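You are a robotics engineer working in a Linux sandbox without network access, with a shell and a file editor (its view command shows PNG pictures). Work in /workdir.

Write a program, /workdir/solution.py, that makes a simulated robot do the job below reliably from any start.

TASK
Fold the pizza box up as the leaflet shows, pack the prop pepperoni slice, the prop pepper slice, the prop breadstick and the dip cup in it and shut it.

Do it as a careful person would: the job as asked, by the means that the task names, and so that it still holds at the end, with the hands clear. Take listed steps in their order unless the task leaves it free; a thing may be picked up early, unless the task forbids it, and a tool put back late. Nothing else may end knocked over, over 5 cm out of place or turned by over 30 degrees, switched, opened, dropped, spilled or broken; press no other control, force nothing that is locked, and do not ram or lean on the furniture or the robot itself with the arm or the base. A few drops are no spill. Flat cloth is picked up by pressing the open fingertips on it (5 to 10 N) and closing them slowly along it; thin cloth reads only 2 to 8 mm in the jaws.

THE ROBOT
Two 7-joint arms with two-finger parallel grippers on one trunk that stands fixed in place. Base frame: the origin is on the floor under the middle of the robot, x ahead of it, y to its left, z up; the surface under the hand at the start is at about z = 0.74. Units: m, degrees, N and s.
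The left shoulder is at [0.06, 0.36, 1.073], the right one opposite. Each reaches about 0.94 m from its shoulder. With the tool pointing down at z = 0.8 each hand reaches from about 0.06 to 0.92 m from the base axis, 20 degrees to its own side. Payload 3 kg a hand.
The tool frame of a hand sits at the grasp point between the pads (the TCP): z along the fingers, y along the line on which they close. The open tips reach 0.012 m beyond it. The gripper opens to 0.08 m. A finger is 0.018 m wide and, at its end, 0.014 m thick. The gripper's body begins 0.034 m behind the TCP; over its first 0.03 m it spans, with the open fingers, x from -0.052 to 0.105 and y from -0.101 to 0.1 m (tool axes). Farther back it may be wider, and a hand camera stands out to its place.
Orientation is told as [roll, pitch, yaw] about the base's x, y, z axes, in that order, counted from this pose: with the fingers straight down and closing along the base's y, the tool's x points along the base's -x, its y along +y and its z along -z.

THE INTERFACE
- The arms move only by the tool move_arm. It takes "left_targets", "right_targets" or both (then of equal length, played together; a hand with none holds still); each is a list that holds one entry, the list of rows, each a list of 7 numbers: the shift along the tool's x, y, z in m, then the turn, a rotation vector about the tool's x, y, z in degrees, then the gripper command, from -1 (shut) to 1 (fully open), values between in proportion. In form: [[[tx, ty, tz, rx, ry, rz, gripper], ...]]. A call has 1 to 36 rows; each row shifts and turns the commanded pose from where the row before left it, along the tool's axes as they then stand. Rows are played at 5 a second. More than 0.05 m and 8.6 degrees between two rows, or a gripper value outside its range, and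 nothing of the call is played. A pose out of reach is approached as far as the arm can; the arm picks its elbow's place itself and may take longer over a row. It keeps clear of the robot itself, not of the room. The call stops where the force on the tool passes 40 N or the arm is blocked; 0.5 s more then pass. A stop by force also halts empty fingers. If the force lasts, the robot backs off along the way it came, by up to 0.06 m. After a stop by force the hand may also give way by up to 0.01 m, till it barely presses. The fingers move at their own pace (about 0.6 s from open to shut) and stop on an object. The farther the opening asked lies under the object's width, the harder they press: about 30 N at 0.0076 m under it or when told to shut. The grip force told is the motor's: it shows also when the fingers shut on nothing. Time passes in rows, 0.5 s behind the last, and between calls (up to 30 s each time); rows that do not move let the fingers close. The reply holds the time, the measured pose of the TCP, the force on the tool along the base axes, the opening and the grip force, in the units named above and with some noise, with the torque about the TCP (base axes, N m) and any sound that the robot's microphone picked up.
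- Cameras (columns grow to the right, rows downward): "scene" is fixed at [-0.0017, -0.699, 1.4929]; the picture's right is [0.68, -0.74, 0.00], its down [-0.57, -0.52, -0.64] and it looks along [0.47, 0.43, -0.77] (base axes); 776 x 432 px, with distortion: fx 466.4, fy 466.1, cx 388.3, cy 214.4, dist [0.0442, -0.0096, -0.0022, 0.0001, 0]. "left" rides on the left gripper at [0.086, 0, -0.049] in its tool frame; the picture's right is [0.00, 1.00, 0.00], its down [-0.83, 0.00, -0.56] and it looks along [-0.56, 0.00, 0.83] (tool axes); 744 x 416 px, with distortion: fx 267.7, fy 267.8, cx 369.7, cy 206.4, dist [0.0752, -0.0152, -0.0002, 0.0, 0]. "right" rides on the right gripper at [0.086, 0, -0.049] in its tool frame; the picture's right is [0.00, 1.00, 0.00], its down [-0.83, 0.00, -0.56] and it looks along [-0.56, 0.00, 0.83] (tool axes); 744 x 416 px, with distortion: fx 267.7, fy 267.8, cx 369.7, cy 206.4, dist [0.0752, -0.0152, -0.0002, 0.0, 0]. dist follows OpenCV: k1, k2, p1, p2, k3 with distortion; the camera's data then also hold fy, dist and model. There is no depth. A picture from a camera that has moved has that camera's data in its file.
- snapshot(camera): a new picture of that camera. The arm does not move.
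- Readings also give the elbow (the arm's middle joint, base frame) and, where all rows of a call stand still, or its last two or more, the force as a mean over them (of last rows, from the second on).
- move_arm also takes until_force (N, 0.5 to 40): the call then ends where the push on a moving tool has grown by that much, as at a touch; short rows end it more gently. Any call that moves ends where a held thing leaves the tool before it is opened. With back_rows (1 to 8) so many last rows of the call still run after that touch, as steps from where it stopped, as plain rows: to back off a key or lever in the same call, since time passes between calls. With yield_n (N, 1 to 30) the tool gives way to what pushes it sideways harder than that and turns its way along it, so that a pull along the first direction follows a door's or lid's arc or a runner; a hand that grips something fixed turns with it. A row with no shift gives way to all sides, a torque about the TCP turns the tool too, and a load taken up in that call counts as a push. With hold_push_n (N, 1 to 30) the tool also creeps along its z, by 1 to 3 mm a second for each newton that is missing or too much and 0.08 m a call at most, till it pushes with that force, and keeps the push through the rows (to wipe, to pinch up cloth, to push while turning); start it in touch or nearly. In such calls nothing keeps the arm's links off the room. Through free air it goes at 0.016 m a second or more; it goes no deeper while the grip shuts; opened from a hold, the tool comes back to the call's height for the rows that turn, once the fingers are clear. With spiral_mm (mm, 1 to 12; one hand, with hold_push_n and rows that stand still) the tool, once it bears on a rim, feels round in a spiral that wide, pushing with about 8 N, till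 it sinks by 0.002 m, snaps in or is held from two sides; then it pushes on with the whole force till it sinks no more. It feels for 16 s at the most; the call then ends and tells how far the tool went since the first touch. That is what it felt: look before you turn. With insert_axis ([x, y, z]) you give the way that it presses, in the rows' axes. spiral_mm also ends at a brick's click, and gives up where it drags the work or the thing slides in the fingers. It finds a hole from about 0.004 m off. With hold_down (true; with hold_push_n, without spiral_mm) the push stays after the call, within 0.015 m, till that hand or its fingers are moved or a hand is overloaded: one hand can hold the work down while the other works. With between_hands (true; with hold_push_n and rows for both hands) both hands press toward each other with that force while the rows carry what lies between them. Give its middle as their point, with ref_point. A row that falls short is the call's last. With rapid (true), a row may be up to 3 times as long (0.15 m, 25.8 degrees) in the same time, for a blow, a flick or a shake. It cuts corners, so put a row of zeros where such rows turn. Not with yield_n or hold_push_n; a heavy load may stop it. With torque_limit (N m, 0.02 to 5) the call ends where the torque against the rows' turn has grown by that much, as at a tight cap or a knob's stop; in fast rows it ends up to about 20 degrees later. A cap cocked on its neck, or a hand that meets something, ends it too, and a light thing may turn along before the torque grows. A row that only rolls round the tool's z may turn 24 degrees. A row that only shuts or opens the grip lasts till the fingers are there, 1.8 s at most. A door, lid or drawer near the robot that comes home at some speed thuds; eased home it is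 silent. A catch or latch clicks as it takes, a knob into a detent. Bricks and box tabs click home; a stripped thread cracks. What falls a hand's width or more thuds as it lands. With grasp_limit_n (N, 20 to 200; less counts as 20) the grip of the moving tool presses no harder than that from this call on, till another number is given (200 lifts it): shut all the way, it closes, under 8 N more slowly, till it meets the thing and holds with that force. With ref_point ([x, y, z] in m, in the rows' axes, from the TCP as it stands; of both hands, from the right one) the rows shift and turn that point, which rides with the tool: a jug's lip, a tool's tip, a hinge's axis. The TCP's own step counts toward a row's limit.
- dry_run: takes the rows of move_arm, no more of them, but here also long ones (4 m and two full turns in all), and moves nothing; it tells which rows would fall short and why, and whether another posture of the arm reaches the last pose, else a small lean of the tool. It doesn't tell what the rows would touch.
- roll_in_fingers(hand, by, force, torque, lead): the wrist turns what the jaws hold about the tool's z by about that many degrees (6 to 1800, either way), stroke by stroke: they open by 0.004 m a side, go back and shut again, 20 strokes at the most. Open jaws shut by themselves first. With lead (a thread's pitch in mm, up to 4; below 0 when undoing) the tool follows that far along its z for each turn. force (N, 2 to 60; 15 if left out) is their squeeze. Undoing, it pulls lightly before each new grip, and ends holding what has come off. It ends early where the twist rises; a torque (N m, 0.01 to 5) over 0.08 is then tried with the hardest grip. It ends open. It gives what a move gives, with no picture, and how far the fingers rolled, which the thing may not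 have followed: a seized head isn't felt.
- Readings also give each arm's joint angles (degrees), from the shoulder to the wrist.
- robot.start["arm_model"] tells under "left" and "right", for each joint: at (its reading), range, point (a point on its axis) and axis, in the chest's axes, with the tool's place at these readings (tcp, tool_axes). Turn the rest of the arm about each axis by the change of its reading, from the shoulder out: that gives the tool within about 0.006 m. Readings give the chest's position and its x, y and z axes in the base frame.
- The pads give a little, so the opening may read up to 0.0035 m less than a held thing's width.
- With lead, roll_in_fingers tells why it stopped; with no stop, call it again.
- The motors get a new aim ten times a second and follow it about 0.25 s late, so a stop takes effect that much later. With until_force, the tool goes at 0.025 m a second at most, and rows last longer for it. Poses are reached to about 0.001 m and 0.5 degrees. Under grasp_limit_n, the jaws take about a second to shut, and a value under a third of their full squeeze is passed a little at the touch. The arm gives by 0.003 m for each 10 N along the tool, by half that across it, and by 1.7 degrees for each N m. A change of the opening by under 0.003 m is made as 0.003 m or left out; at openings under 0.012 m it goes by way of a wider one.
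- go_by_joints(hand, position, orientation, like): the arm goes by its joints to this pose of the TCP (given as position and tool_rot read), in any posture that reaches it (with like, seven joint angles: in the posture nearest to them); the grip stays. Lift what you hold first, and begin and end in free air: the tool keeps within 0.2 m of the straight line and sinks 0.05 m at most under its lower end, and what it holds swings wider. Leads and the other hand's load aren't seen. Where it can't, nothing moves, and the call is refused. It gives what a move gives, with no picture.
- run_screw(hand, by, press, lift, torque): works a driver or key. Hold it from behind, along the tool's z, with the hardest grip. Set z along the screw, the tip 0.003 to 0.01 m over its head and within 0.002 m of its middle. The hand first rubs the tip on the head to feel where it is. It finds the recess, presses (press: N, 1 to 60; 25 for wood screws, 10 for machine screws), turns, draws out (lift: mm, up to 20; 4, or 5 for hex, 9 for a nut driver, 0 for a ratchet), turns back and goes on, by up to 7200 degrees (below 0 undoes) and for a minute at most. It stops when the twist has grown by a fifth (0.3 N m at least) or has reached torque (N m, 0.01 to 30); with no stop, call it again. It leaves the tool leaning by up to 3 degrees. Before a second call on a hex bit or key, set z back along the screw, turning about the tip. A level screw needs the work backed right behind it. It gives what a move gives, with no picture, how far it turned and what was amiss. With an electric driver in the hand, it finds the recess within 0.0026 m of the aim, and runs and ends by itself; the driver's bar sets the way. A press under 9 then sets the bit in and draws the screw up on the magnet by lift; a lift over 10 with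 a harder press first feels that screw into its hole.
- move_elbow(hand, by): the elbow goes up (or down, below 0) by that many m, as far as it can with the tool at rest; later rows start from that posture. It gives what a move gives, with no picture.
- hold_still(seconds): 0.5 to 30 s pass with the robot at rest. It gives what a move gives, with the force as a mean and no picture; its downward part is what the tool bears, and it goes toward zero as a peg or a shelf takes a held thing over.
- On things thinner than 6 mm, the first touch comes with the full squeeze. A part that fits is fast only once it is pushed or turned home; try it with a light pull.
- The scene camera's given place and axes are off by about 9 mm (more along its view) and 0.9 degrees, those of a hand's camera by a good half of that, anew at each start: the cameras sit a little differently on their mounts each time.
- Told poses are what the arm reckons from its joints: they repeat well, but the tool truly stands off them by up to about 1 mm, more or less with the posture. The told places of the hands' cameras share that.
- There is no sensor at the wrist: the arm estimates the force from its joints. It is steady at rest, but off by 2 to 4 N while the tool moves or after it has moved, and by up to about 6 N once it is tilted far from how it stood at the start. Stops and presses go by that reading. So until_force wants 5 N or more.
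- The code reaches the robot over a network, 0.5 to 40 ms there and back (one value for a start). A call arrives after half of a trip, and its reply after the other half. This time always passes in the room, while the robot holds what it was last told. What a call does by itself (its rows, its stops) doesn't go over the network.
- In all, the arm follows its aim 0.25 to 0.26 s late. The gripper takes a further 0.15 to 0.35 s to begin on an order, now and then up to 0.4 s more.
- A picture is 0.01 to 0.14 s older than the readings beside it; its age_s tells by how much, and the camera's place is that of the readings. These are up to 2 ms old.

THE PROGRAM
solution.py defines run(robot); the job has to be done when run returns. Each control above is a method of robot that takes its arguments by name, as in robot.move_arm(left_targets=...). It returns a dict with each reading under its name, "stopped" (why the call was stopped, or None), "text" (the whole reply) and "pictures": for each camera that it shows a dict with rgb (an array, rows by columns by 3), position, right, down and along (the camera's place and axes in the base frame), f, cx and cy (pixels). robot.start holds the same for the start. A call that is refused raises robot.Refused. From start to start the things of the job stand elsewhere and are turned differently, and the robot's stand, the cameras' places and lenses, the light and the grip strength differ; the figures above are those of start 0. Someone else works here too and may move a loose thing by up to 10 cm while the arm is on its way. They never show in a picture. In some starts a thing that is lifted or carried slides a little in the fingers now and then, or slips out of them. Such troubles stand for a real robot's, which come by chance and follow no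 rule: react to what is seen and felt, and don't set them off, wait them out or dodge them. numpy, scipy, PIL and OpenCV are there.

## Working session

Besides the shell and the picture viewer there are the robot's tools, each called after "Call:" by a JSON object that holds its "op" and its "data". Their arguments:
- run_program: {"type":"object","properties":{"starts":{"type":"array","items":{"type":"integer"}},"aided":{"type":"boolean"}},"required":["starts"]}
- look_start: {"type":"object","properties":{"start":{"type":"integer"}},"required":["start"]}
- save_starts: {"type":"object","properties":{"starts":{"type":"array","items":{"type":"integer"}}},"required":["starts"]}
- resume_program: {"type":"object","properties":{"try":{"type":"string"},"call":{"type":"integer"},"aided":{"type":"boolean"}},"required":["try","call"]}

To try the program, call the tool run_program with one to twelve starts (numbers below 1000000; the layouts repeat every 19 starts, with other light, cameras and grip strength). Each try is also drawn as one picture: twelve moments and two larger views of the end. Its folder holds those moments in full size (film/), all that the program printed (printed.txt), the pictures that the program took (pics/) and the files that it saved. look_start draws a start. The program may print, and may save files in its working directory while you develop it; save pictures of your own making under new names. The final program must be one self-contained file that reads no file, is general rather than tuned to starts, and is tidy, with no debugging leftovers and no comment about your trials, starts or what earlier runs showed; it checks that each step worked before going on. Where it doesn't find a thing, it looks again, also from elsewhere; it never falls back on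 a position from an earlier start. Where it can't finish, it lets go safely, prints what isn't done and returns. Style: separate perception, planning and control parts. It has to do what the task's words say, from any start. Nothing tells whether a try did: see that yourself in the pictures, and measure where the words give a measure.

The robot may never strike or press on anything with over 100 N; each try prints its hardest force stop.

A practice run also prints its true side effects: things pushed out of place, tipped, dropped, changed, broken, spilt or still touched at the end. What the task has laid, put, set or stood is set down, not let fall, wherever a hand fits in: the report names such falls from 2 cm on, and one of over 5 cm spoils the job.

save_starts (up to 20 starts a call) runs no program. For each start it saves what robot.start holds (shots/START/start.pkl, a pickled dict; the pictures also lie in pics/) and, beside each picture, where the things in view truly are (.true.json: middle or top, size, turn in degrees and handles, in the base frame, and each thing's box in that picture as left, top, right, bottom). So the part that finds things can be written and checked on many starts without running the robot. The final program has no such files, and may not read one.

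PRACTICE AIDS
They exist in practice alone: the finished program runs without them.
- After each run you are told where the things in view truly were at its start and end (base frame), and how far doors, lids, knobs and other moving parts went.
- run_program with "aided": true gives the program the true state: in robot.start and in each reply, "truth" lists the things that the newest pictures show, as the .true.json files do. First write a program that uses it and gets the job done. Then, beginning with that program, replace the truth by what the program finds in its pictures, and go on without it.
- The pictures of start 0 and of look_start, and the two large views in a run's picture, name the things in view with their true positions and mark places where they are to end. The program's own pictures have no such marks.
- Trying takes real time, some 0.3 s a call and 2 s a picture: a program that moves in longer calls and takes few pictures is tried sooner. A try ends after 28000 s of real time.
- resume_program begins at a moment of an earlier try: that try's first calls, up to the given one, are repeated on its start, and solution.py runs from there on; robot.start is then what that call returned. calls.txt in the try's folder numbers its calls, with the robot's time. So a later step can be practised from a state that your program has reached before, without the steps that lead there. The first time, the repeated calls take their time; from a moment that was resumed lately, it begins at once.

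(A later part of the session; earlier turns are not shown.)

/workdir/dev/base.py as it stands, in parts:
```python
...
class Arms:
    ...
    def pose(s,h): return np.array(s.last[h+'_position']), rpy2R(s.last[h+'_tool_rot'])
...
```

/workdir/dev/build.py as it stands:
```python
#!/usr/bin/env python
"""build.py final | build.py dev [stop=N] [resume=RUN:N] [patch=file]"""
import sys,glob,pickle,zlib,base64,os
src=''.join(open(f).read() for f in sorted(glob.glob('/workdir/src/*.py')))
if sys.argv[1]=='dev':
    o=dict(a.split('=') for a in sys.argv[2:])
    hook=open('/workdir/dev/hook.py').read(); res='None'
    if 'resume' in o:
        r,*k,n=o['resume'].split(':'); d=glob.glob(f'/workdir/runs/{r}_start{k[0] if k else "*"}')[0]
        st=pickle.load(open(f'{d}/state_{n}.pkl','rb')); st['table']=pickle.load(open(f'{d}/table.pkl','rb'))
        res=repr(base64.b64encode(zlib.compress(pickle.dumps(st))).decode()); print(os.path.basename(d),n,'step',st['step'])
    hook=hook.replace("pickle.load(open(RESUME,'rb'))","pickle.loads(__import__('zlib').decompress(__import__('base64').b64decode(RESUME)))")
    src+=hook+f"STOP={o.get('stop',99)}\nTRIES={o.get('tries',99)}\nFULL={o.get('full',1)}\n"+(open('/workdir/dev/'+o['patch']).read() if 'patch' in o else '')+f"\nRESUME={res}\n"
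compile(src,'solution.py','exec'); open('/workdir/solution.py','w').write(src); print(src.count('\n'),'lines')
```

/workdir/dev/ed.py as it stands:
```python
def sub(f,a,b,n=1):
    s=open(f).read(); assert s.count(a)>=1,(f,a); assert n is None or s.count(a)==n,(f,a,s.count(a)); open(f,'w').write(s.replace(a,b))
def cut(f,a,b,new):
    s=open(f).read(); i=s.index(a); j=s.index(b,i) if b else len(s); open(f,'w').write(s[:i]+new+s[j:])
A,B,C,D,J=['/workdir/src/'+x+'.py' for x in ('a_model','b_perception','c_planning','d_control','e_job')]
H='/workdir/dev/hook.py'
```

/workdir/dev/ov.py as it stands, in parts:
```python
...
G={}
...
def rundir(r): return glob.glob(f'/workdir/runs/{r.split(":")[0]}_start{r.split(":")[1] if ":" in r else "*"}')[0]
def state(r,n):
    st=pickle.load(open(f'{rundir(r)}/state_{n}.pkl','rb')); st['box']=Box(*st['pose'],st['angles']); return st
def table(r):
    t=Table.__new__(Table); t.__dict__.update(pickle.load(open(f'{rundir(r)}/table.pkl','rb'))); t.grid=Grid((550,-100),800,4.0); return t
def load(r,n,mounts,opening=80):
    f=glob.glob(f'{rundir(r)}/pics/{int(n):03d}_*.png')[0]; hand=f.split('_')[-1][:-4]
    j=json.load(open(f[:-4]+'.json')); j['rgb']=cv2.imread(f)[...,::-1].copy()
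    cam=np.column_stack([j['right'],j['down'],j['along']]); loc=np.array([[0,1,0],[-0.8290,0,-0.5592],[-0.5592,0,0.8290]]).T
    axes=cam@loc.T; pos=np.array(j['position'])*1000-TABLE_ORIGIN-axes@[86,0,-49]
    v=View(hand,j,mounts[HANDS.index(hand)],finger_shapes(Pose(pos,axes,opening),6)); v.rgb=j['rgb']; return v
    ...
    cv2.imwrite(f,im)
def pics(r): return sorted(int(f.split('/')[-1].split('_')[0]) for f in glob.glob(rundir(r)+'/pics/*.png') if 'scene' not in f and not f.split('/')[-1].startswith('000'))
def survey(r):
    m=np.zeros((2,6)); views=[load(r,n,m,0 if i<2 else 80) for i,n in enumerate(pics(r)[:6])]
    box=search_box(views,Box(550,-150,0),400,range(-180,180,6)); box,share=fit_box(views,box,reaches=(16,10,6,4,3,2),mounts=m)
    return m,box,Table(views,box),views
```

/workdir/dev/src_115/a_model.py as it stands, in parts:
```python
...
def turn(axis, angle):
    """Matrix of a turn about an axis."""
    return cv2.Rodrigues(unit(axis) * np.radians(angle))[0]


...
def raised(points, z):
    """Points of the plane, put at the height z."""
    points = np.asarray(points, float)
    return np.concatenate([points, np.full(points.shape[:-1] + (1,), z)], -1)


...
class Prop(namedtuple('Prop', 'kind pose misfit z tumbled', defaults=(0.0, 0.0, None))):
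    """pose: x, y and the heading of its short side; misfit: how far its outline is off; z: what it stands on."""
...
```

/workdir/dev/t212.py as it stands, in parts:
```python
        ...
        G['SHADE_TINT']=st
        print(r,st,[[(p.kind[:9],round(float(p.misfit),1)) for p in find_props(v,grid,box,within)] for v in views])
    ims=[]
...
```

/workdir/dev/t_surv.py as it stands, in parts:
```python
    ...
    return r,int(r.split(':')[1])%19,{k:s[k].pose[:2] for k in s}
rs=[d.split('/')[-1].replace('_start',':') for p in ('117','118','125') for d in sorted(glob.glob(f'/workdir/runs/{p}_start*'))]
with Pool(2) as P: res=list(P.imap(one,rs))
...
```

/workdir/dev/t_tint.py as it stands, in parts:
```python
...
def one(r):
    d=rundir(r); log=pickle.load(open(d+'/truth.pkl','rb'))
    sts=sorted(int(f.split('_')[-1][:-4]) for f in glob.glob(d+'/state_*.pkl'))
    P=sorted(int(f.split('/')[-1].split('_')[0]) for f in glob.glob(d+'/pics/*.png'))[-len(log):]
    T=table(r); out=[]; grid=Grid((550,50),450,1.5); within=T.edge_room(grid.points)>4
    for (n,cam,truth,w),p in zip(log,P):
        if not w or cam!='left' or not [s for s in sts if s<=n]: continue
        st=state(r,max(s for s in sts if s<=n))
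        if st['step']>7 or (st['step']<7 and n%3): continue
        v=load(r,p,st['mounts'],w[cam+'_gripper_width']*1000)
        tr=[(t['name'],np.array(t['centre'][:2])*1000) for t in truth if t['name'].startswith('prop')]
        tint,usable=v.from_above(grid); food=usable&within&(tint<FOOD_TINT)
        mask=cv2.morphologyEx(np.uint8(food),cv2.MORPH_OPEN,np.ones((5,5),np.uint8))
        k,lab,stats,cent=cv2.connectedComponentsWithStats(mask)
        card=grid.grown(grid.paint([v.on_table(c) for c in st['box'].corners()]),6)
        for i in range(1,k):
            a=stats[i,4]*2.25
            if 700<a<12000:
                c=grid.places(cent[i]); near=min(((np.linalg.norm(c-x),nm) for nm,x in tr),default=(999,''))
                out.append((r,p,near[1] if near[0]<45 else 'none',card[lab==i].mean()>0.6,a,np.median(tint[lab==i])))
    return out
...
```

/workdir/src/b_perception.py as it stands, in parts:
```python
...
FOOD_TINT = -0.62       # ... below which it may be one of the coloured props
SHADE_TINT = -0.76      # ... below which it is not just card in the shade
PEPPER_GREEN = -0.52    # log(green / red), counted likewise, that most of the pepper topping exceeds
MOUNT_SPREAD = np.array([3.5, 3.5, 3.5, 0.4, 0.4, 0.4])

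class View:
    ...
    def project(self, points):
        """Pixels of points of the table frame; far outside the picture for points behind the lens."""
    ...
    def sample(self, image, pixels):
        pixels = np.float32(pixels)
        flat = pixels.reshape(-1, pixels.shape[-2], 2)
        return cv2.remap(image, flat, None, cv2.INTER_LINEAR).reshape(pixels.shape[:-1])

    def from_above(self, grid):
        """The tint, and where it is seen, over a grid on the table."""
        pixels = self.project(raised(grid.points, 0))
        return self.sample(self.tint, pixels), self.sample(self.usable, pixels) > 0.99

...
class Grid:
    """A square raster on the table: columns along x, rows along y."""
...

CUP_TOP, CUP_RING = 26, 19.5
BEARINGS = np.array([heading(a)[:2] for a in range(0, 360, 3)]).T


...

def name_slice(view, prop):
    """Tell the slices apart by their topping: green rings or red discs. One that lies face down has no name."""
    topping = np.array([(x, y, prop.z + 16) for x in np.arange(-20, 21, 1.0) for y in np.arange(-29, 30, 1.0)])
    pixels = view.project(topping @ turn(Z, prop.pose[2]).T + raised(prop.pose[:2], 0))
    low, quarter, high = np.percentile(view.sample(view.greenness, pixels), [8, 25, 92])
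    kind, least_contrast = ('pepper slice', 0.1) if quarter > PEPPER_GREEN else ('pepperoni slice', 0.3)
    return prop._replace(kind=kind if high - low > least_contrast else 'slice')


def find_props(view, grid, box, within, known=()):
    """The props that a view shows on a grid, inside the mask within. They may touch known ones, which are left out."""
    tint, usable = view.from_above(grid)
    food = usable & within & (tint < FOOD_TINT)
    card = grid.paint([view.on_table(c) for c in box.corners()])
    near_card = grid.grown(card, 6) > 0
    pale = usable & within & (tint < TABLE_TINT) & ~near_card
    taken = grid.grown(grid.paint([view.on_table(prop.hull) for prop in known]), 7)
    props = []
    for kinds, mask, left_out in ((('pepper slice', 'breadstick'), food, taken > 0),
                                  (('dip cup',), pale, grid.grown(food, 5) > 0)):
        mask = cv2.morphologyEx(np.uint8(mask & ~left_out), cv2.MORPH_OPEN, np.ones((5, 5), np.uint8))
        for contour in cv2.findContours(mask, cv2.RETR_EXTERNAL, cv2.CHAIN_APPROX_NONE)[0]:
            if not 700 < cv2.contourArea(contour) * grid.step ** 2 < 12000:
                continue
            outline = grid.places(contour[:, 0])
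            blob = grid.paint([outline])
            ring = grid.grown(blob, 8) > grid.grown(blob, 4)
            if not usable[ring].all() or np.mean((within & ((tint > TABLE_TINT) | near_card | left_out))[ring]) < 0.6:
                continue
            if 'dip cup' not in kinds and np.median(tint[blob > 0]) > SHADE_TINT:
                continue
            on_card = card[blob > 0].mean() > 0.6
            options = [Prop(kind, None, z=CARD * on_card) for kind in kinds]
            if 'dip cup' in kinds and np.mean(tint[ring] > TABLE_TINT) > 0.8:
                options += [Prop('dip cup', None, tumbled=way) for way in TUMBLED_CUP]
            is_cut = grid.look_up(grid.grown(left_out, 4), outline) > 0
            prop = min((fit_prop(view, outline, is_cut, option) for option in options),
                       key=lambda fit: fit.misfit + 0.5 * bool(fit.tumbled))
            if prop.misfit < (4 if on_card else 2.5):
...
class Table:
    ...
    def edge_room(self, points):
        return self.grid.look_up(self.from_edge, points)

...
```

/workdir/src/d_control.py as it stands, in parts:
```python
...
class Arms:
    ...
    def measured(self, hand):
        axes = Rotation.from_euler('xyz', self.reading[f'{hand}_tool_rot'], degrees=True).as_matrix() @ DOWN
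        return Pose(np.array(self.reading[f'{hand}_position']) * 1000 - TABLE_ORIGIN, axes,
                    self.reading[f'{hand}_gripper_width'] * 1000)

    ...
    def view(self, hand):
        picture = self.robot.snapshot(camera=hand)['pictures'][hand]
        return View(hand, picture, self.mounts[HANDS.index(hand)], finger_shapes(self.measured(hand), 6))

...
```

View /workdir/v/a.png

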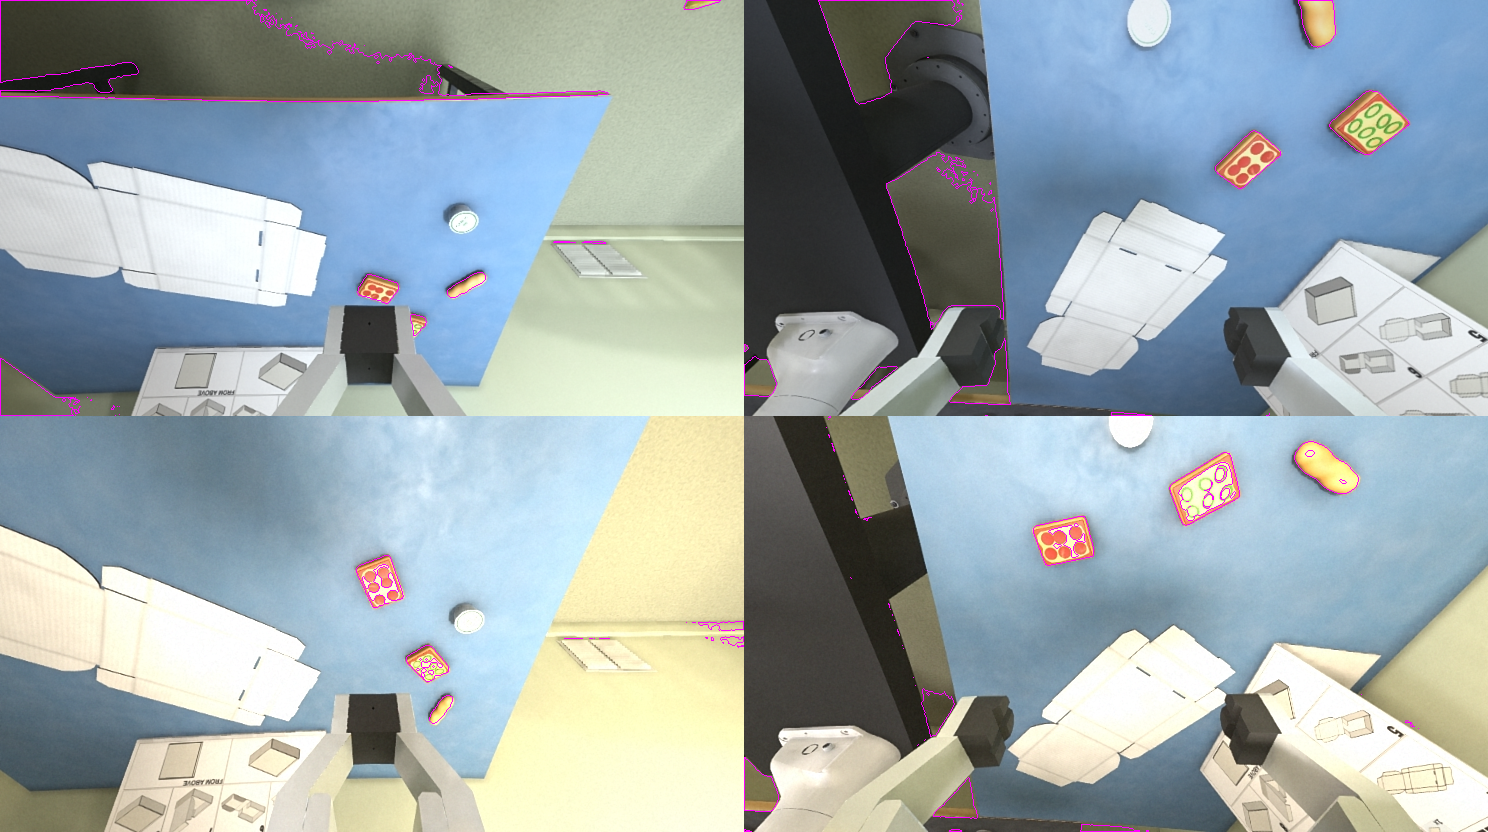

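```bash
cd /workdir && cp -r src dev/src_128 && python - <<'E'
import sys; sys.path.insert(0,'/workdir/dev')
from ed import *
sub(B,'''def find_props(view, grid, box, within, known=()):
    """The props that a view shows on a grid, inside the mask within. They may touch known ones, which are left out."""
    tint, usable = view.from_above(grid)
    food = usable & within & (tint < FOOD_TINT)
''','''def enclosed_glare(view, grid, mask):
    """The overexposed patches inside those blobs of a mask that are small enough to be props."""
    contours = cv2.findContours(np.uint8(mask), cv2.RETR_EXTERNAL, cv2.CHAIN_APPROX_SIMPLE)[0]
    inside = np.zeros(grid.shape, np.uint8)
    cv2.drawContours(inside, [c for c in contours if cv2.contourArea(c) * grid.step ** 2 < LARGEST_PROP], -1, 1, -1)
    return (inside > 0) & (view.sample(view.red, view.project(raised(grid.points, 0))) > GLARE)


def find_props(view, grid, box, within, known=()):
    """The props that a view shows on a grid, inside the mask within. They may touch known ones, which are left out."""
    tint, usable = view.from_above(grid)
    coloured = usable & within & (tint < FOOD_TINT)
    food = coloured | enclosed_glare(view, grid, coloured)
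''')
sub(B,'''grid.step ** 2 < 12000:''','''grid.step ** 2 < LARGEST_PROP:''')
sub(B,'''            if 'dip cup' not in kinds and np.median(tint[blob > 0]) > SHADE_TINT:
''','''            if 'dip cup' not in kinds and np.mean(tint[blob > 0] < SHADE_TINT) < 0.5 * np.mean(coloured[blob > 0]):
''')
sub(B,'''CUP_TOP, CUP_RING = 26, 19.5
''','''CUP_TOP, CUP_RING = 26, 19.5
LARGEST_PROP = 12000    # area of a prop's outline, as it seems to lie on the table
''')
sub(B,'''MOUNT_SPREAD =''','''GLARE = 235             # red above which a pixel loses its colour
MOUNT_SPREAD =''')
E
cat > dev/t_glare2.py <<'E'
import sys; sys.path.insert(0,'/workdir/dev')
from ov import *
from multiprocessing import Pool
O={}; exec(''.join(open(f).read() for f in sorted(glob.glob('/workdir/dev/src_128/*.py'))),O)
log=[]; ns=G['name_slice']
def spy(view,prop):
    topping = np.array([(x, y, prop.z + 16) for x in np.arange(-20, 21, 1.0) for y in np.arange(-29, 30, 1.0)])
    pixels = view.project(topping @ turn(Z, prop.pose[2]).T + raised(prop.pose[:2], 0))
    q=ns(view,prop); log.append((q.kind,q.pose[:2],*np.percentile(view.sample(view.greenness, pixels), [8, 25, 92]))); return q
G['name_slice']=spy
def one(r):
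    m,box,tb,views=survey(r); grid=Grid((550,50),560,1.5); within=tb.edge_room(grid.points)>4
    log.clear(); diff=[]
    for i,v in enumerate(views):
        a=O['find_props'](v,grid,box,within); b=find_props(v,grid,box,within)
        if sorted(p.kind for p in a)!=sorted(p.kind for p in b): diff.append((i,[p.kind for p in a],[(p.kind,round(float(p.misfit),1)) for p in b]))
    return r,diff,list(log)
rs=[d.split('/')[-1].replace('_start',':') for p in ('117','118','125') for d in sorted(glob.glob(f'/workdir/runs/{p}_start*'))]+['105:150','116:3','116:5','115:178','115:173']
with Pool(2) as P: res=list(P.imap(one,rs))
for r,d,l in res:
    if d: print(r,d)
L=[(round(x[3],2),round(x[4]-x[2],2),r,x[0]) for r,d,l in res for x in l]
print('pepperoni, highest quarter',sorted(x for x in L if x[3]=='pepperoni slice')[-5:])
print('pepper, lowest quarter',sorted(x for x in L if x[3]=='pepper slice')[:5])
print('pepper, highest contrast',sorted((x[1],x[0],x[2]) for x in L if x[3]=='pepper slice')[-5:])
print('unnamed',[x for x in L if x[3]=='slice'])
E
time timeout 570 python dev/t_glare2.py | sed 's/np.float[0-9]*//g'
```

```text
117:190 [(4, ['dip cup'], [('pepperoni slice', 0.8), ('dip cup', 0.5)])]
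125:212 [(2, ['breadstick', 'pepperoni slice'], [('breadstick', 0.7), ('pepper slice', 0.6), ('pepperoni slice', 0.5)])]
pepperoni, highest quarter [((-0.72), (0.5), '125:216', 'pepperoni slice'), ((-0.72), (0.56), '118:207', 'pepperoni slice'), ((-0.67), (0.52), '118:203', 'pepperoni slice'), ((-0.67), (0.57), '118:203', 'pepperoni slice'), ((-0.65), (0.56), '117:190', 'pepperoni slice')]
pepper, lowest quarter [((-0.4), (0.14), '118:203', 'pepper slice'), ((-0.4), (0.17), '125:223', 'pepper slice'), ((-0.4), (0.19), '118:203', 'pepper slice'), ((-0.4), (0.22), '125:223', 'pepper slice'), ((-0.4), (0.31), '118:203', 'pepper slice')]
pepper, highest contrast [((0.33), (-0.26), '105:150'), ((0.35), (-0.28), '125:211'), ((0.35), (-0.18), '115:173'), ((0.37), (-0.22), '125:220'), ((0.41), (-0.4), '117:195')]
unnamed [((-0.21), (0.09), '125:211', 'slice')]
real	1m26.033s
user	2m41.196s
sys	0m7.183s
```

```bash
cd /workdir && cat > dev/t_glare3.py <<'E'
import sys,os; sys.path.insert(0,'/workdir/dev')
from ov import *
from multiprocessing import Pool
O={}; exec(''.join(open(f).read() for f in sorted(glob.glob('/workdir/dev/src_128/*.py'))),O)
def one(r):
    d=rundir(r); log=pickle.load(open(d+'/truth.pkl','rb')); T=table(r)
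    sts=sorted(int(f.split('_')[-1][:-4]) for f in glob.glob(d+'/state_*.pkl'))
    P=sorted(int(f.split('/')[-1].split('_')[0]) for f in glob.glob(d+'/pics/*.png'))[-len(log):]
    grid=Grid((550,50),560,1.5); within=T.edge_room(grid.points)>4; out=[]; cnt=0
    for pic,(n,cam,truth,w) in zip(P,log):
        if cam!='left' or n<sts[0]: continue
        st=state(r,min([s for s in sts if s>=n] or sts[-1:])); v=load(r,pic,st['mounts'],w[cam+'_gripper_width']*1000)
        known=[Prop(*st['props'][k]) for k in st['packed']]
        a=O['find_props'](v,grid,st['box'],within,known); b=find_props(v,grid,st['box'],within,known); cnt+=1
        if [p.kind for p in a]!=[p.kind for p in b] or any(np.abs(p.pose-q.pose)[:2].max()>1 for p,q in zip(a,b)): out.append((pic,[(p.kind,p.pose) for p in a],[(p.kind,p.pose) for p in b]))
    return r,cnt,out
rs=[r for r in ('128:211','128:217','116:3','116:5','105:150') if os.path.exists(rundir(r)+'/truth.pkl') and os.path.exists(rundir(r)+'/table.pkl')]
with Pool(2) as P:
    for x in P.imap(one,rs): print(*x,flush=True)
E
time timeout 570 python dev/t_glare3.py; python dev/lint.py; awk 'length>120' src/*.py
```

```text
128:211 55 []
128:217 58 []
116:3 45 []
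116:5 43 []
unused def run
undefined set()
real	0m24.145s
user	0m40.179s
sys	0m6.320s
```

```bash
cd /workdir && python dev/build.py final && cp solution.py dev/final_129.py
```

```text
2101 lines
```

Call:
{"op": "run_program", "data": {"starts": [225,226,227,228,229,230,231,232,233,234,235,236]}}

```text
start 225: the program ran to its end; ended at 1114 s after 601 calls; force stops 0; side effects: none; picture: runs/129_start225/film.png
truly, at the start (base frame, m): pizza box middle [0.546, -0.208, 0.741], turned 133.0 degrees; prop pepperoni slice middle [0.568, 0.071, 0.751], turned -172.0 degrees; pizza box inside top [0.545, -0.209, 0.743], turned 133.0 degrees; prop pepper slice middle [0.686, 0.042, 0.751], turned -131.0 degrees; prop breadstick middle [0.728, 0.142, 0.751], turned -50.0 degrees; dip cup middle [0.404, -0.006, 0.753], turned 176.0 degrees; pizza box back wall middle [0.456, -0.291, 0.741], turned to -0.0 degrees (shut 90.0, open 0.0); pizza box right back ear middle [0.377, -0.205, 0.741], turned to 0.0 degrees (shut 90.0, open 0.0); pizza box right side middle [0.466, -0.122, 0.741], turned to 0.0 degrees (shut 90.0, open 0.0); pizza box left back ear middle [0.537, -0.376, 0.741], turned to 0.0 degrees (shut 90.0, open 0.0); pizza box left side middle [0.626, -0.293, 0.741], turned to 0.0 degrees (shut 90.0, open 0.0); pizza box lid middle [0.371, -0.371, 0.741], turned to 0.0 degrees (shut 90.0, open 0.0); pizza box right lid wing middle [0.295, -0.295, 0.741], turned to 0.0 degrees (shut 90.0, open 0.0); pizza box front wall middle [0.635, -0.124, 0.741], turned to -0.0 degrees (shut 90.0, open 0.0); pizza box right front ear middle [0.556, -0.038, 0.741], turned to -0.0 degrees (shut 90.0, open 0.0); pizza box left lid wing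 middle [0.441, -0.451, 0.741], turned to 0.0 degrees (shut 90.0, open 0.0)
truly, at the end (base frame, m): pizza box middle [0.49, 0.095, 0.741], turned -178.0 degrees; pizza box wall top middle [0.487, 0.189, 0.793], turned to 84.8 degrees (shut 90.0, open 0.0); pizza box right front ear middle [0.424, 0.186, 0.767], turned to 89.6 degrees (shut 90.0, open 0.0); pizza box front wall middle [0.486, 0.192, 0.767], turned to 89.5 degrees (shut 90.0, open 0.0); pizza box inner wall middle [0.487, 0.185, 0.768], turned to 94.4 degrees (shut 90.0, open 0.0); pizza box lid flap middle [0.487, 0.18, 0.765], turned to 85.6 degrees (shut 90.0, open 0.0); pizza box lid middle [0.49, 0.088, 0.789], turned to 94.2 degrees (shut 90.0, open 0.0); pizza box right side middle [0.398, 0.092, 0.767], turned to 89.6 degrees (shut 90.0, open 0.0); pizza box right lid wing middle [0.405, 0.088, 0.769], turned to 94.6 degrees (shut 90.0, open 0.0); pizza box left lid wing middle [0.576, 0.094, 0.769], turned to 94.6 degrees (shut 90.0, open 0.0); pizza box left side middle [0.582, 0.099, 0.767], turned to 89.6 degrees (shut 90.0, open 0.0); pizza box right back ear middle [0.43, 0.0, 0.767], turned to 89.6 degrees (shut 90.0, open 0.0); pizza box back wall middle [0.494, -0.002, 0.767], turned to 87.8 degrees (shut 90.0, open 0.0)
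truly, parts that move: pizza box back wall turns from 90 (shut) to 0 (open) degrees: -0 at the start, -0.7 to 90.5 on the way, 87.8 at the end; pizza box right back ear turns from 90 (shut) to 0 (open) degrees: 0 at the start, -19.8 to 150.1 on the way, 89.6 at the end; pizza box right side turns from 90 (shut) to 0 (open) degrees: 0 at the start, -0.1 to 143.3 on the way, 89.6 at the end; pizza box left back ear turns from 90 (shut) to 0 (open) degrees: 0 at the start, -26.9 to 150.2 on the way, 89.4 at the end; pizza box left side turns from 90 (shut) to 0 (open) degrees: 0 at the start, -0.1 to 145.9 on the way, 89.6 at the end; pizza box lid turns from 90 (shut) to 0 (open) degrees: 0 at the start, -1.6 to 94.2 on the way, 94.2 at the end; pizza box right lid wing turns from 90 (shut) to 0 (open) degrees: 0 at the start, -0.1 to 158.9 on the way, 94.6 at the end; pizza box front wall turns from 90 (shut) to 0 (open) degrees: -0 at the start, -0 to 91.2 on the way, 89.5 at the end
pack the pepperoni slice: the prop is not where it was seen
The box is folded, packed and shut.

start 226: the program ran to its end; ended at 948 s after 503 calls; force stops 0; side effects: none; picture: runs/129_start226/film.png
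truly, at the start (base frame, m): pizza box middle [0.636, -0.101, 0.741], turned 164.0 degrees; prop pepperoni slice middle [0.745, 0.213, 0.751], turned 155.0 degrees; pizza box inside top [0.636, -0.102, 0.743], turned 164.0 degrees; prop pepper slice middle [0.873, 0.287, 0.751], turned 67.0 degrees; prop breadstick middle [0.732, 0.391, 0.751], turned 45.0 degrees; dip cup middle [0.562, 0.351, 0.753], turned 148.0 degrees; pizza box back wall middle [0.602, -0.218, 0.741], turned to -0.0 degrees (shut 90.0, open 0.0); pizza box left side middle [0.749, -0.133, 0.741], turned to 0.0 degrees (shut 90.0, open 0.0); pizza box right side middle [0.524, -0.068, 0.741], turned to 0.0 degrees (shut 90.0, open 0.0); pizza box left back ear middle [0.715, -0.25, 0.741], turned to 0.0 degrees (shut 90.0, open 0.0); pizza box right back ear middle [0.49, -0.185, 0.741], turned to 0.0 degrees (shut 90.0, open 0.0); pizza box front wall middle [0.67, 0.017, 0.741], turned to -0.0 degrees (shut 90.0, open 0.0); pizza box wall top middle [0.678, 0.045, 0.741], turned to -0.0 degrees (shut 90.0, open 0.0); pizza box left front ear middle [0.783, -0.015, 0.741], turned to -0.0 degrees (shut 90.0, open 0.0); pizza box lid middle [0.57, -0.33, 0.741], turned to 0.0 degrees (shut 90.0, open 0.0); pizza box right front ear middle [0.558, 0.05, 0.741], turned to -0.0 degrees (shut 90.0, open 0.0)
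truly, at the end (base frame, m): pizza box wall top middle [0.526, 0.239, 0.793], turned to 85.0 degrees (shut 90.0, open 0.0); pizza box right front ear middle [0.464, 0.236, 0.767], turned to 89.6 degrees (shut 90.0, open 0.0); pizza box front wall middle [0.526, 0.242, 0.767], turned to 89.5 degrees (shut 90.0, open 0.0); pizza box inner wall middle [0.526, 0.235, 0.768], turned to 94.2 degrees (shut 90.0, open 0.0); pizza box lid flap middle [0.527, 0.231, 0.765], turned to 86.7 degrees (shut 90.0, open 0.0); pizza box lid middle [0.53, 0.139, 0.789], turned to 93.3 degrees (shut 90.0, open 0.0); pizza box right side middle [0.438, 0.142, 0.767], turned to 89.6 degrees (shut 90.0, open 0.0); pizza box right lid wing middle [0.444, 0.139, 0.769], turned to 94.2 degrees (shut 90.0, open 0.0); pizza box left lid wing middle [0.615, 0.145, 0.769], turned to 95.0 degrees (shut 90.0, open 0.0); pizza box left side middle [0.621, 0.148, 0.767], turned to 89.5 degrees (shut 90.0, open 0.0); pizza box right back ear middle [0.47, 0.049, 0.767], turned to 89.5 degrees (shut 90.0, open 0.0); pizza box back wall middle [0.533, 0.048, 0.767], turned to 88.8 degrees (shut 90.0, open 0.0)
truly, parts that move: pizza box back wall turns from 90 (shut) to 0 (open) degrees: -0 at the start, -0.8 to 90.5 on the way, 88.8 at the end; pizza box left side turns from 90 (shut) to 0 (open) degrees: 0 at the start, 0 to 146.6 on the way, 89.5 at the end; pizza box right side turns from 90 (shut) to 0 (open) degrees: 0 at the start, 0 to 142 on the way, 89.6 at the end; pizza box left back ear turns from 90 (shut) to 0 (open) degrees: 0 at the start, -27.9 to 151.8 on the way, 89.5 at the end; pizza box right back ear turns from 90 (shut) to 0 (open) degrees: 0 at the start, -16.2 to 149.8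 on the way, 89.5 at the end; pizza box front wall turns from 90 (shut) to 0 (open) degrees: -0 at the start, -0 to 91.2 on the way, 89.5 at the end; pizza box wall top turns from 90 (shut) to 0 (open) degrees: -0 at the start, -0 to 98.1 on the way, 85 at the end; pizza box left front ear turns from 90 (shut) to 0 (open) degrees: -0 at the start, -27.9 to 148.3 on the way, 89.6 at the end
pack the pepperoni slice: stopped in row 4 (left hand): the held thing left the tool; the commanded pose is now the measured one
pack the pepperoni slice: the prop is not where it was seen
The box is folded, packed and shut.

start 227: the program ran to its end; ended at 903 s after 472 calls; force stops 0; side effects: none; picture: runs/129_start227/film.png
truly, at the start (base frame, m): pizza box middle [0.524, -0.144, 0.741], turned -170.0 degrees; prop pepperoni slice middle [0.861, 0.182, 0.751], turned 161.0 degrees; pizza box inside top [0.524, -0.146, 0.743], turned -170.0 degrees; prop pepper slice middle [0.727, 0.154, 0.751], turned 60.0 degrees; prop breadstick middle [0.772, -0.083, 0.751], turned -6.0 degrees; dip cup middle [0.736, 0.028, 0.753], turned -133.0 degrees; pizza box back wall middle [0.545, -0.265, 0.741], turned to -0.0 degrees (shut 90.0, open 0.0); pizza box lid middle [0.565, -0.38, 0.741], turned to 0.0 degrees (shut 90.0, open 0.0); pizza box left back ear middle [0.66, -0.244, 0.741], turned to 0.0 degrees (shut 90.0, open 0.0); pizza box left lid wing middle [0.671, -0.365, 0.741], turned to 0.0 degrees (shut 90.0, open 0.0); pizza box right lid wing middle [0.46, -0.402, 0.741], turned to 0.0 degrees (shut 90.0, open 0.0); pizza box right back ear middle [0.43, -0.285, 0.741], turned to 0.0 degrees (shut 90.0, open 0.0); pizza box lid flap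 middle [0.585, -0.491, 0.741], turned to 0.0 degrees (shut 90.0, open 0.0); pizza box left side middle [0.639, -0.124, 0.741], turned to 0.0 degrees (shut 90.0, open 0.0); pizza box inner wall middle [0.493, 0.032, 0.741], turned to 0.0 degrees (shut 90.0, open 0.0); pizza box right side middle [0.409, -0.165, 0.741], turned to 0.0 degrees (shut 90.0, open 0.0)
truly, at the end (base frame, m): pizza box middle [0.488, 0.095, 0.741], turned -178.0 degrees; pizza box wall top middle [0.485, 0.189, 0.793], turned to 84.4 degrees (shut 90.0, open 0.0); pizza box right front ear middle [0.423, 0.186, 0.767], turned to 89.6 degrees (shut 90.0, open 0.0); pizza box front wall middle [0.485, 0.192, 0.767], turned to 89.5 degrees (shut 90.0, open 0.0); pizza box inner wall middle [0.485, 0.185, 0.768], turned to 94.8 degrees (shut 90.0, open 0.0); pizza box lid flap middle [0.486, 0.181, 0.765], turned to 86.2 degrees (shut 90.0, open 0.0); pizza box lid middle [0.489, 0.089, 0.789], turned to 93.7 degrees (shut 90.0, open 0.0); pizza box right side middle [0.397, 0.092, 0.767], turned to 89.6 degrees (shut 90.0, open 0.0); pizza box right lid wing middle [0.403, 0.089, 0.769], turned to 94.2 degrees (shut 90.0, open 0.0); pizza box left side middle [0.58, 0.098, 0.767], turned to 89.6 degrees (shut 90.0, open 0.0); pizza box right back ear middle [0.428, 0.0, 0.767], turned to 89.5 degrees (shut 90.0, open 0.0); pizza box back wall middle [0.492, -0.002, 0.767], turned to 88.3 degrees (shut 90.0, open 0.0)
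truly, parts that move: pizza box back wall turns from 90 (shut) to 0 (open) degrees: -0 at the start, -0.9 to 90.5 on the way, 88.3 at the end; pizza box lid turns from 90 (shut) to 0 (open) degrees: 0 at the start, -1.6 to 93.7 on the way, 93.7 at the end; pizza box left back ear turns from 90 (shut) to 0 (open) degrees: 0 at the start, -27.9 to 151.3 on the way, 89.4 at the end; pizza box left lid wing turns from 90 (shut) to 0 (open) degrees: 0 at the start, 0 to 157.3 on the way, 93.6 at the end; pizza box right lid wing turns from 90 (shut) to 0 (open) degrees: 0 at the start, 0 to 158.1 on the way, 94.2 at the end; pizza box right back ear turns from 90 (shut) to 0 (open) degrees: 0 at the start, -16.3 to 148.8 on the way, 89.5 at the end; pizza box lid flap turns from 90 (shut) to 0 (open) degrees: 0 at the start, 0 to 133.1 on the way, 86.2 at the end; pizza box left side turns from 90 (shut) to 0 (open) degrees: 0 at the start, 0 to 146.6 on the way, 89.6 at the end
The box is folded, packed and shut.

start 228: the program ran to its end; ended at 1015 s after 541 calls; force stops 1, the hardest at 40 N; side effects: none; picture: runs/129_start228/film.png
truly, at the start (base frame, m): pizza box middle [0.456, -0.199, 0.741], turned 151.0 degrees; prop pepperoni slice middle [0.454, 0.226, 0.751], turned 161.0 degrees; pizza box inside top [0.455, -0.2, 0.743], turned 151.0 degrees; prop pepper slice middle [0.678, 0.07, 0.751], turned 87.0 degrees; prop breadstick middle [0.653, 0.163, 0.751], turned 122.0 degrees; dip cup middle [0.371, 0.108, 0.753], turned -60.0 degrees; pizza box left side middle [0.558, -0.256, 0.741], turned to 0.0 degrees (shut 90.0, open 0.0); leaflet middle [0.853, -0.268, 0.873], turned -86.0 degrees; pizza box left back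 ear middle [0.498, -0.362, 0.741], turned to 0.0 degrees (shut 90.0, open 0.0); pizza box left front ear middle [0.618, -0.15, 0.741], turned to -0.0 degrees (shut 90.0, open 0.0); pizza box back wall middle [0.395, -0.305, 0.741], turned to -0.0 degrees (shut 90.0, open 0.0); pizza box front wall middle [0.516, -0.092, 0.741], turned to -0.0 degrees (shut 90.0, open 0.0); pizza box left lid wing middle [0.429, -0.463, 0.741], turned to 0.0 degrees (shut 90.0, open 0.0); pizza box wall top middle [0.53, -0.067, 0.741], turned to -0.0 degrees (shut 90.0, open 0.0); pizza box inner wall middle [0.544, -0.043, 0.741], turned to 0.0 degrees (shut 90.0, open 0.0); pizza box right front ear middle [0.414, -0.035, 0.741], turned to -0.0 degrees (shut 90.0, open 0.0)
truly, at the end (base frame, m): pizza box middle [0.491, 0.091, 0.741], turned -178.0 degrees; pizza box wall top middle [0.488, 0.184, 0.793], turned to 84.2 degrees (shut 90.0, open 0.0); pizza box right front ear middle [0.425, 0.182, 0.767], turned to 89.6 degrees (shut 90.0, open 0.0); pizza box front wall middle [0.488, 0.188, 0.767], turned to 89.5 degrees (shut 90.0, open 0.0); pizza box inner wall middle [0.488, 0.181, 0.768], turned to 94.9 degrees (shut 90.0, open 0.0); pizza box lid flap middle [0.488, 0.176, 0.765], turned to 86.8 degrees (shut 90.0, open 0.0); pizza box lid middle [0.491, 0.085, 0.789], turned to 93.2 degrees (shut 90.0, open 0.0); pizza box right side middle [0.399, 0.088, 0.767], turned to 89.5 degrees (shut 90.0, open 0.0); pizza box right lid wing middle [0.406, 0.085, 0.769], turned to 94.3 degrees (shut 90.0, open 0.0); pizza box left side middle [0.583, 0.094, 0.767], turned to 89.5 degrees (shut 90.0, open 0.0); pizza box right back ear middle [0.431, -0.005, 0.767], turned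 to 89.5 degrees (shut 90.0, open 0.0); pizza box back wall middle [0.494, -0.006, 0.767], turned to 88.8 degrees (shut 90.0, open 0.0)
truly, parts that move: pizza box left side turns from 90 (shut) to 0 (open) degrees: 0 at the start, 0 to 146.7 on the way, 89.5 at the end; pizza box left back ear turns from 90 (shut) to 0 (open) degrees: 0 at the start, -27.9 to 148.9 on the way, 89.5 at the end; pizza box left front ear turns from 90 (shut) to 0 (open) degrees: -0 at the start, -27.9 to 150 on the way, 89.6 at the end; pizza box back wall turns from 90 (shut) to 0 (open) degrees: -0 at the start, -0.8 to 90.5 on the way, 88.8 at the end; pizza box front wall turns from 90 (shut) to 0 (open) degrees: -0 at the start, -0 to 91.2 on the way, 89.5 at the end; pizza box left lid wing turns from 90 (shut) to 0 (open) degrees: 0 at the start, 0 to 158.5 on the way, 94.4 at the end; pizza box wall top turns from 90 (shut) to 0 (open) degrees: -0 at the start, -0 to 98 on the way, 84.2 at the end; pizza box inner wall turns from 90 (shut) to 0 (open) degrees: 0 at the start, -0.1 to 109.3 on the way, 94.9 at the end
clear the props away: the prop is not where it was seen
The box is folded, packed and shut.

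start 229: the program ran to its end; ended at 930 s after 479 calls; force stops 0; side effects: none; picture: runs/129_start229/film.png
truly, at the start (base frame, m): pizza box middle [0.555, -0.224, 0.741], turned 174.0 degrees; prop pepperoni slice middle [0.566, 0.167, 0.751], turned 0.0 degrees; pizza box inside top [0.555, -0.226, 0.743], turned 174.0 degrees; prop pepper slice middle [0.709, 0.087, 0.751], turned -121.0 degrees; prop breadstick middle [0.54, 0.056, 0.751], turned -166.0 degrees; dip cup middle [0.737, 0.233, 0.753], turned -179.0 degrees; pizza box right side middle [0.438, -0.212, 0.741], turned to 0.0 degrees (shut 90.0, open 0.0); pizza box right back ear middle [0.426, -0.334, 0.741], turned to 0.0 degrees (shut 90.0, open 0.0); pizza box back wall middle [0.543, -0.346, 0.741], turned to -0.0 degrees (shut 90.0, open 0.0); pizza box right front ear middle [0.45, -0.091, 0.741], turned to -0.0 degrees (shut 90.0, open 0.0); pizza box front wall middle [0.567, -0.102, 0.741], turned to -0.0 degrees (shut 90.0, open 0.0); pizza box wall top middle [0.57, -0.074, 0.741], turned to -0.0 degrees (shut 90.0, open 0.0); pizza box left side middle [0.671, -0.236, 0.741], turned to 0.0 degrees (shut 90.0, open 0.0); pizza box inner wall middle [0.573, -0.045, 0.741], turned to 0.0 degrees (shut 90.0, open 0.0); pizza box left back ear middle [0.659, -0.357, 0.741], turned to 0.0 degrees (shut 90.0, open 0.0); pizza box right lid wing middle [0.424, -0.455, 0.741], turned to 0.0 degrees (shut 90.0, open 0.0)
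truly, at the end (base frame, m): pizza box wall top middle [0.484, 0.184, 0.793], turned to 85.2 degrees (shut 90.0, open 0.0); pizza box right front ear middle [0.422, 0.182, 0.767], turned to 89.6 degrees (shut 90.0, open 0.0); pizza box front wall middle [0.484, 0.188, 0.767], turned to 89.5 degrees (shut 90.0, open 0.0); pizza box inner wall middle [0.484, 0.18, 0.768], turned to 93.9 degrees (shut 90.0, open 0.0); pizza box lid flap middle [0.484, 0.177, 0.765], turned to 88.1 degrees (shut 90.0, open 0.0); pizza box lid middle [0.488, 0.086, 0.789], turned to 92.1 degrees (shut 90.0, open 0.0); pizza box right lid wing middle [0.402, 0.085, 0.769], turned to 94.1 degrees (shut 90.0, open 0.0); pizza box right side middle [0.396, 0.087, 0.767], turned to 89.5 degrees (shut 90.0, open 0.0); pizza box left side middle [0.579, 0.094, 0.767], turned to 89.5 degrees (shut 90.0, open 0.0); pizza box right back ear middle [0.428, -0.005, 0.767], turned to 89.6 degrees (shut 90.0, open 0.0); pizza box back wall middle [0.491, -0.006, 0.767], turned to 89.9 degrees (shut 90.0, open 0.0)
truly, parts that move: pizza box right side turns from 90 (shut) to 0 (open) degrees: 0 at the start, 0 to 142.5 on the way, 89.5 at the end; pizza box right back ear turns from 90 (shut) to 0 (open) degrees: 0 at the start, -17.8 to 149.7 on the way, 89.6 at the end; pizza box back wall turns from 90 (shut) to 0 (open) degrees: -0 at the start, -0.8 to 90.5 on the way, 89.9 at the end; pizza box right front ear turns from 90 (shut) to 0 (open) degrees: -0 at the start, -17.8 to 149.7 on the way, 89.6 at the end; pizza box front wall turns from 90 (shut) to 0 (open) degrees: -0 at the start, -0 to 91.2 on the way, 89.5 at the end; pizza box wall top turns from 90 (shut) to 0 (open) degrees: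 -0 at the start, -0 to 98.1 on the way, 85.2 at the end; pizza box left side turns from 90 (shut) to 0 (open) degrees: 0 at the start, 0 to 146.7 on the way, 89.5 at the end; pizza box inner wall turns from 90 (shut) to 0 (open) degrees: 0 at the start, 0 to 107.8 on the way, 93.9 at the end
The box is folded, packed and shut.

start 230: the program ran to its end; ended at 978 s after 524 calls; force stops 0; side effects: none; picture: runs/129_start230/film.png
truly, at the start (base frame, m): pizza box middle [0.619, -0.096, 0.741], turned 175.0 degrees; prop pepperoni slice middle [0.863, 0.255, 0.751], turned -178.0 degrees; pizza box inside top [0.619, -0.098, 0.743], turned 175.0 degrees; prop pepper slice middle [0.635, 0.196, 0.751], turned -89.0 degrees; prop breadstick middle [0.702, 0.346, 0.751], turned 120.0 degrees; dip cup middle [0.475, 0.231, 0.753], turned 51.0 degrees; pizza box back wall middle [0.609, -0.218, 0.741], turned to -0.0 degrees (shut 90.0, open 0.0); pizza box left back ear middle [0.726, -0.227, 0.741], turned to 0.0 degrees (shut 90.0, open 0.0); pizza box lid middle [0.6, -0.334, 0.741], turned to 0.0 degrees (shut 90.0, open 0.0); pizza box right back ear middle [0.493, -0.208, 0.741], turned to 0.0 degrees (shut 90.0, open 0.0); pizza box left lid wing middle [0.706, -0.346, 0.741], turned to 0.0 degrees (shut 90.0, open 0.0); pizza box left side middle [0.736, -0.105, 0.741], turned to 0.0 degrees (shut 90.0, open 0.0); pizza box right lid wing middle [0.493, -0.329, 0.741], turned to 0.0 degrees (shut 90.0, open 0.0); pizza box right side middle [0.502, -0.086, 0.741], turned to 0.0 degrees (shut 90.0, open 0.0); pizza box lid flap middle [0.591, -0.446, 0.741], turned to 0.0 degrees (shut 90.0, open 0.0); pizza box front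 wall middle [0.629, 0.026, 0.741], turned to -0.0 degrees (shut 90.0, open 0.0)
truly, at the end (base frame, m): pizza box wall top middle [0.487, 0.188, 0.793], turned to 83.0 degrees (shut 90.0, open 0.0); pizza box right front ear middle [0.425, 0.186, 0.767], turned to 89.6 degrees (shut 90.0, open 0.0); pizza box front wall middle [0.487, 0.192, 0.767], turned to 89.5 degrees (shut 90.0, open 0.0); pizza box inner wall middle [0.487, 0.184, 0.768], turned to 96.1 degrees (shut 90.0, open 0.0); pizza box lid flap middle [0.487, 0.18, 0.765], turned to 86.6 degrees (shut 90.0, open 0.0); pizza box lid middle [0.49, 0.088, 0.789], turned to 93.4 degrees (shut 90.0, open 0.0); pizza box right side middle [0.398, 0.092, 0.767], turned to 89.5 degrees (shut 90.0, open 0.0); pizza box right lid wing middle [0.404, 0.089, 0.769], turned to 95.1 degrees (shut 90.0, open 0.0); pizza box left side middle [0.581, 0.097, 0.767], turned to 89.5 degrees (shut 90.0, open 0.0); pizza box right back ear middle [0.429, 0.0, 0.767], turned to 89.6 degrees (shut 90.0, open 0.0); pizza box back wall middle [0.492, -0.002, 0.767], turned to 88.6 degrees (shut 90.0, open 0.0)
truly, parts that move: pizza box back wall turns from 90 (shut) to 0 (open) degrees: -0 at the start, -0.8 to 90.5 on the way, 88.6 at the end; pizza box left back ear turns from 90 (shut) to 0 (open) degrees: 0 at the start, -27.9 to 149.5 on the way, 89.5 at the end; pizza box lid turns from 90 (shut) to 0 (open) degrees: 0 at the start, -1.6 to 93.4 on the way, 93.4 at the end; pizza box right back ear turns from 90 (shut) to 0 (open) degrees: 0 at the start, -18.9 to 151.1 on the way, 89.6 at the end; pizza box left lid wing turns from 90 (shut) to 0 (open) degrees: 0 at the start, 0 to 157.4 on the way, 93.7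 at the end; pizza box left side turns from 90 (shut) to 0 (open) degrees: 0 at the start, -0.1 to 146.5 on the way, 89.5 at the end; pizza box right lid wing turns from 90 (shut) to 0 (open) degrees: 0 at the start, 0 to 159.6 on the way, 95.1 at the end; pizza box right side turns from 90 (shut) to 0 (open) degrees: 0 at the start, 0 to 142.9 on the way, 89.5 at the end
clear the props away: stopped in row 13 (left hand): the held thing left the tool; the commanded pose is now the measured one
pack the pepper slice: stopped in row 4 (left hand): the held thing left the tool; the commanded pose is now the measured one
The box is folded, packed and shut.

start 231: the program ran to its end; ended at 923 s after 489 calls; force stops 0; side effects: none; picture: runs/129_start231/film.png
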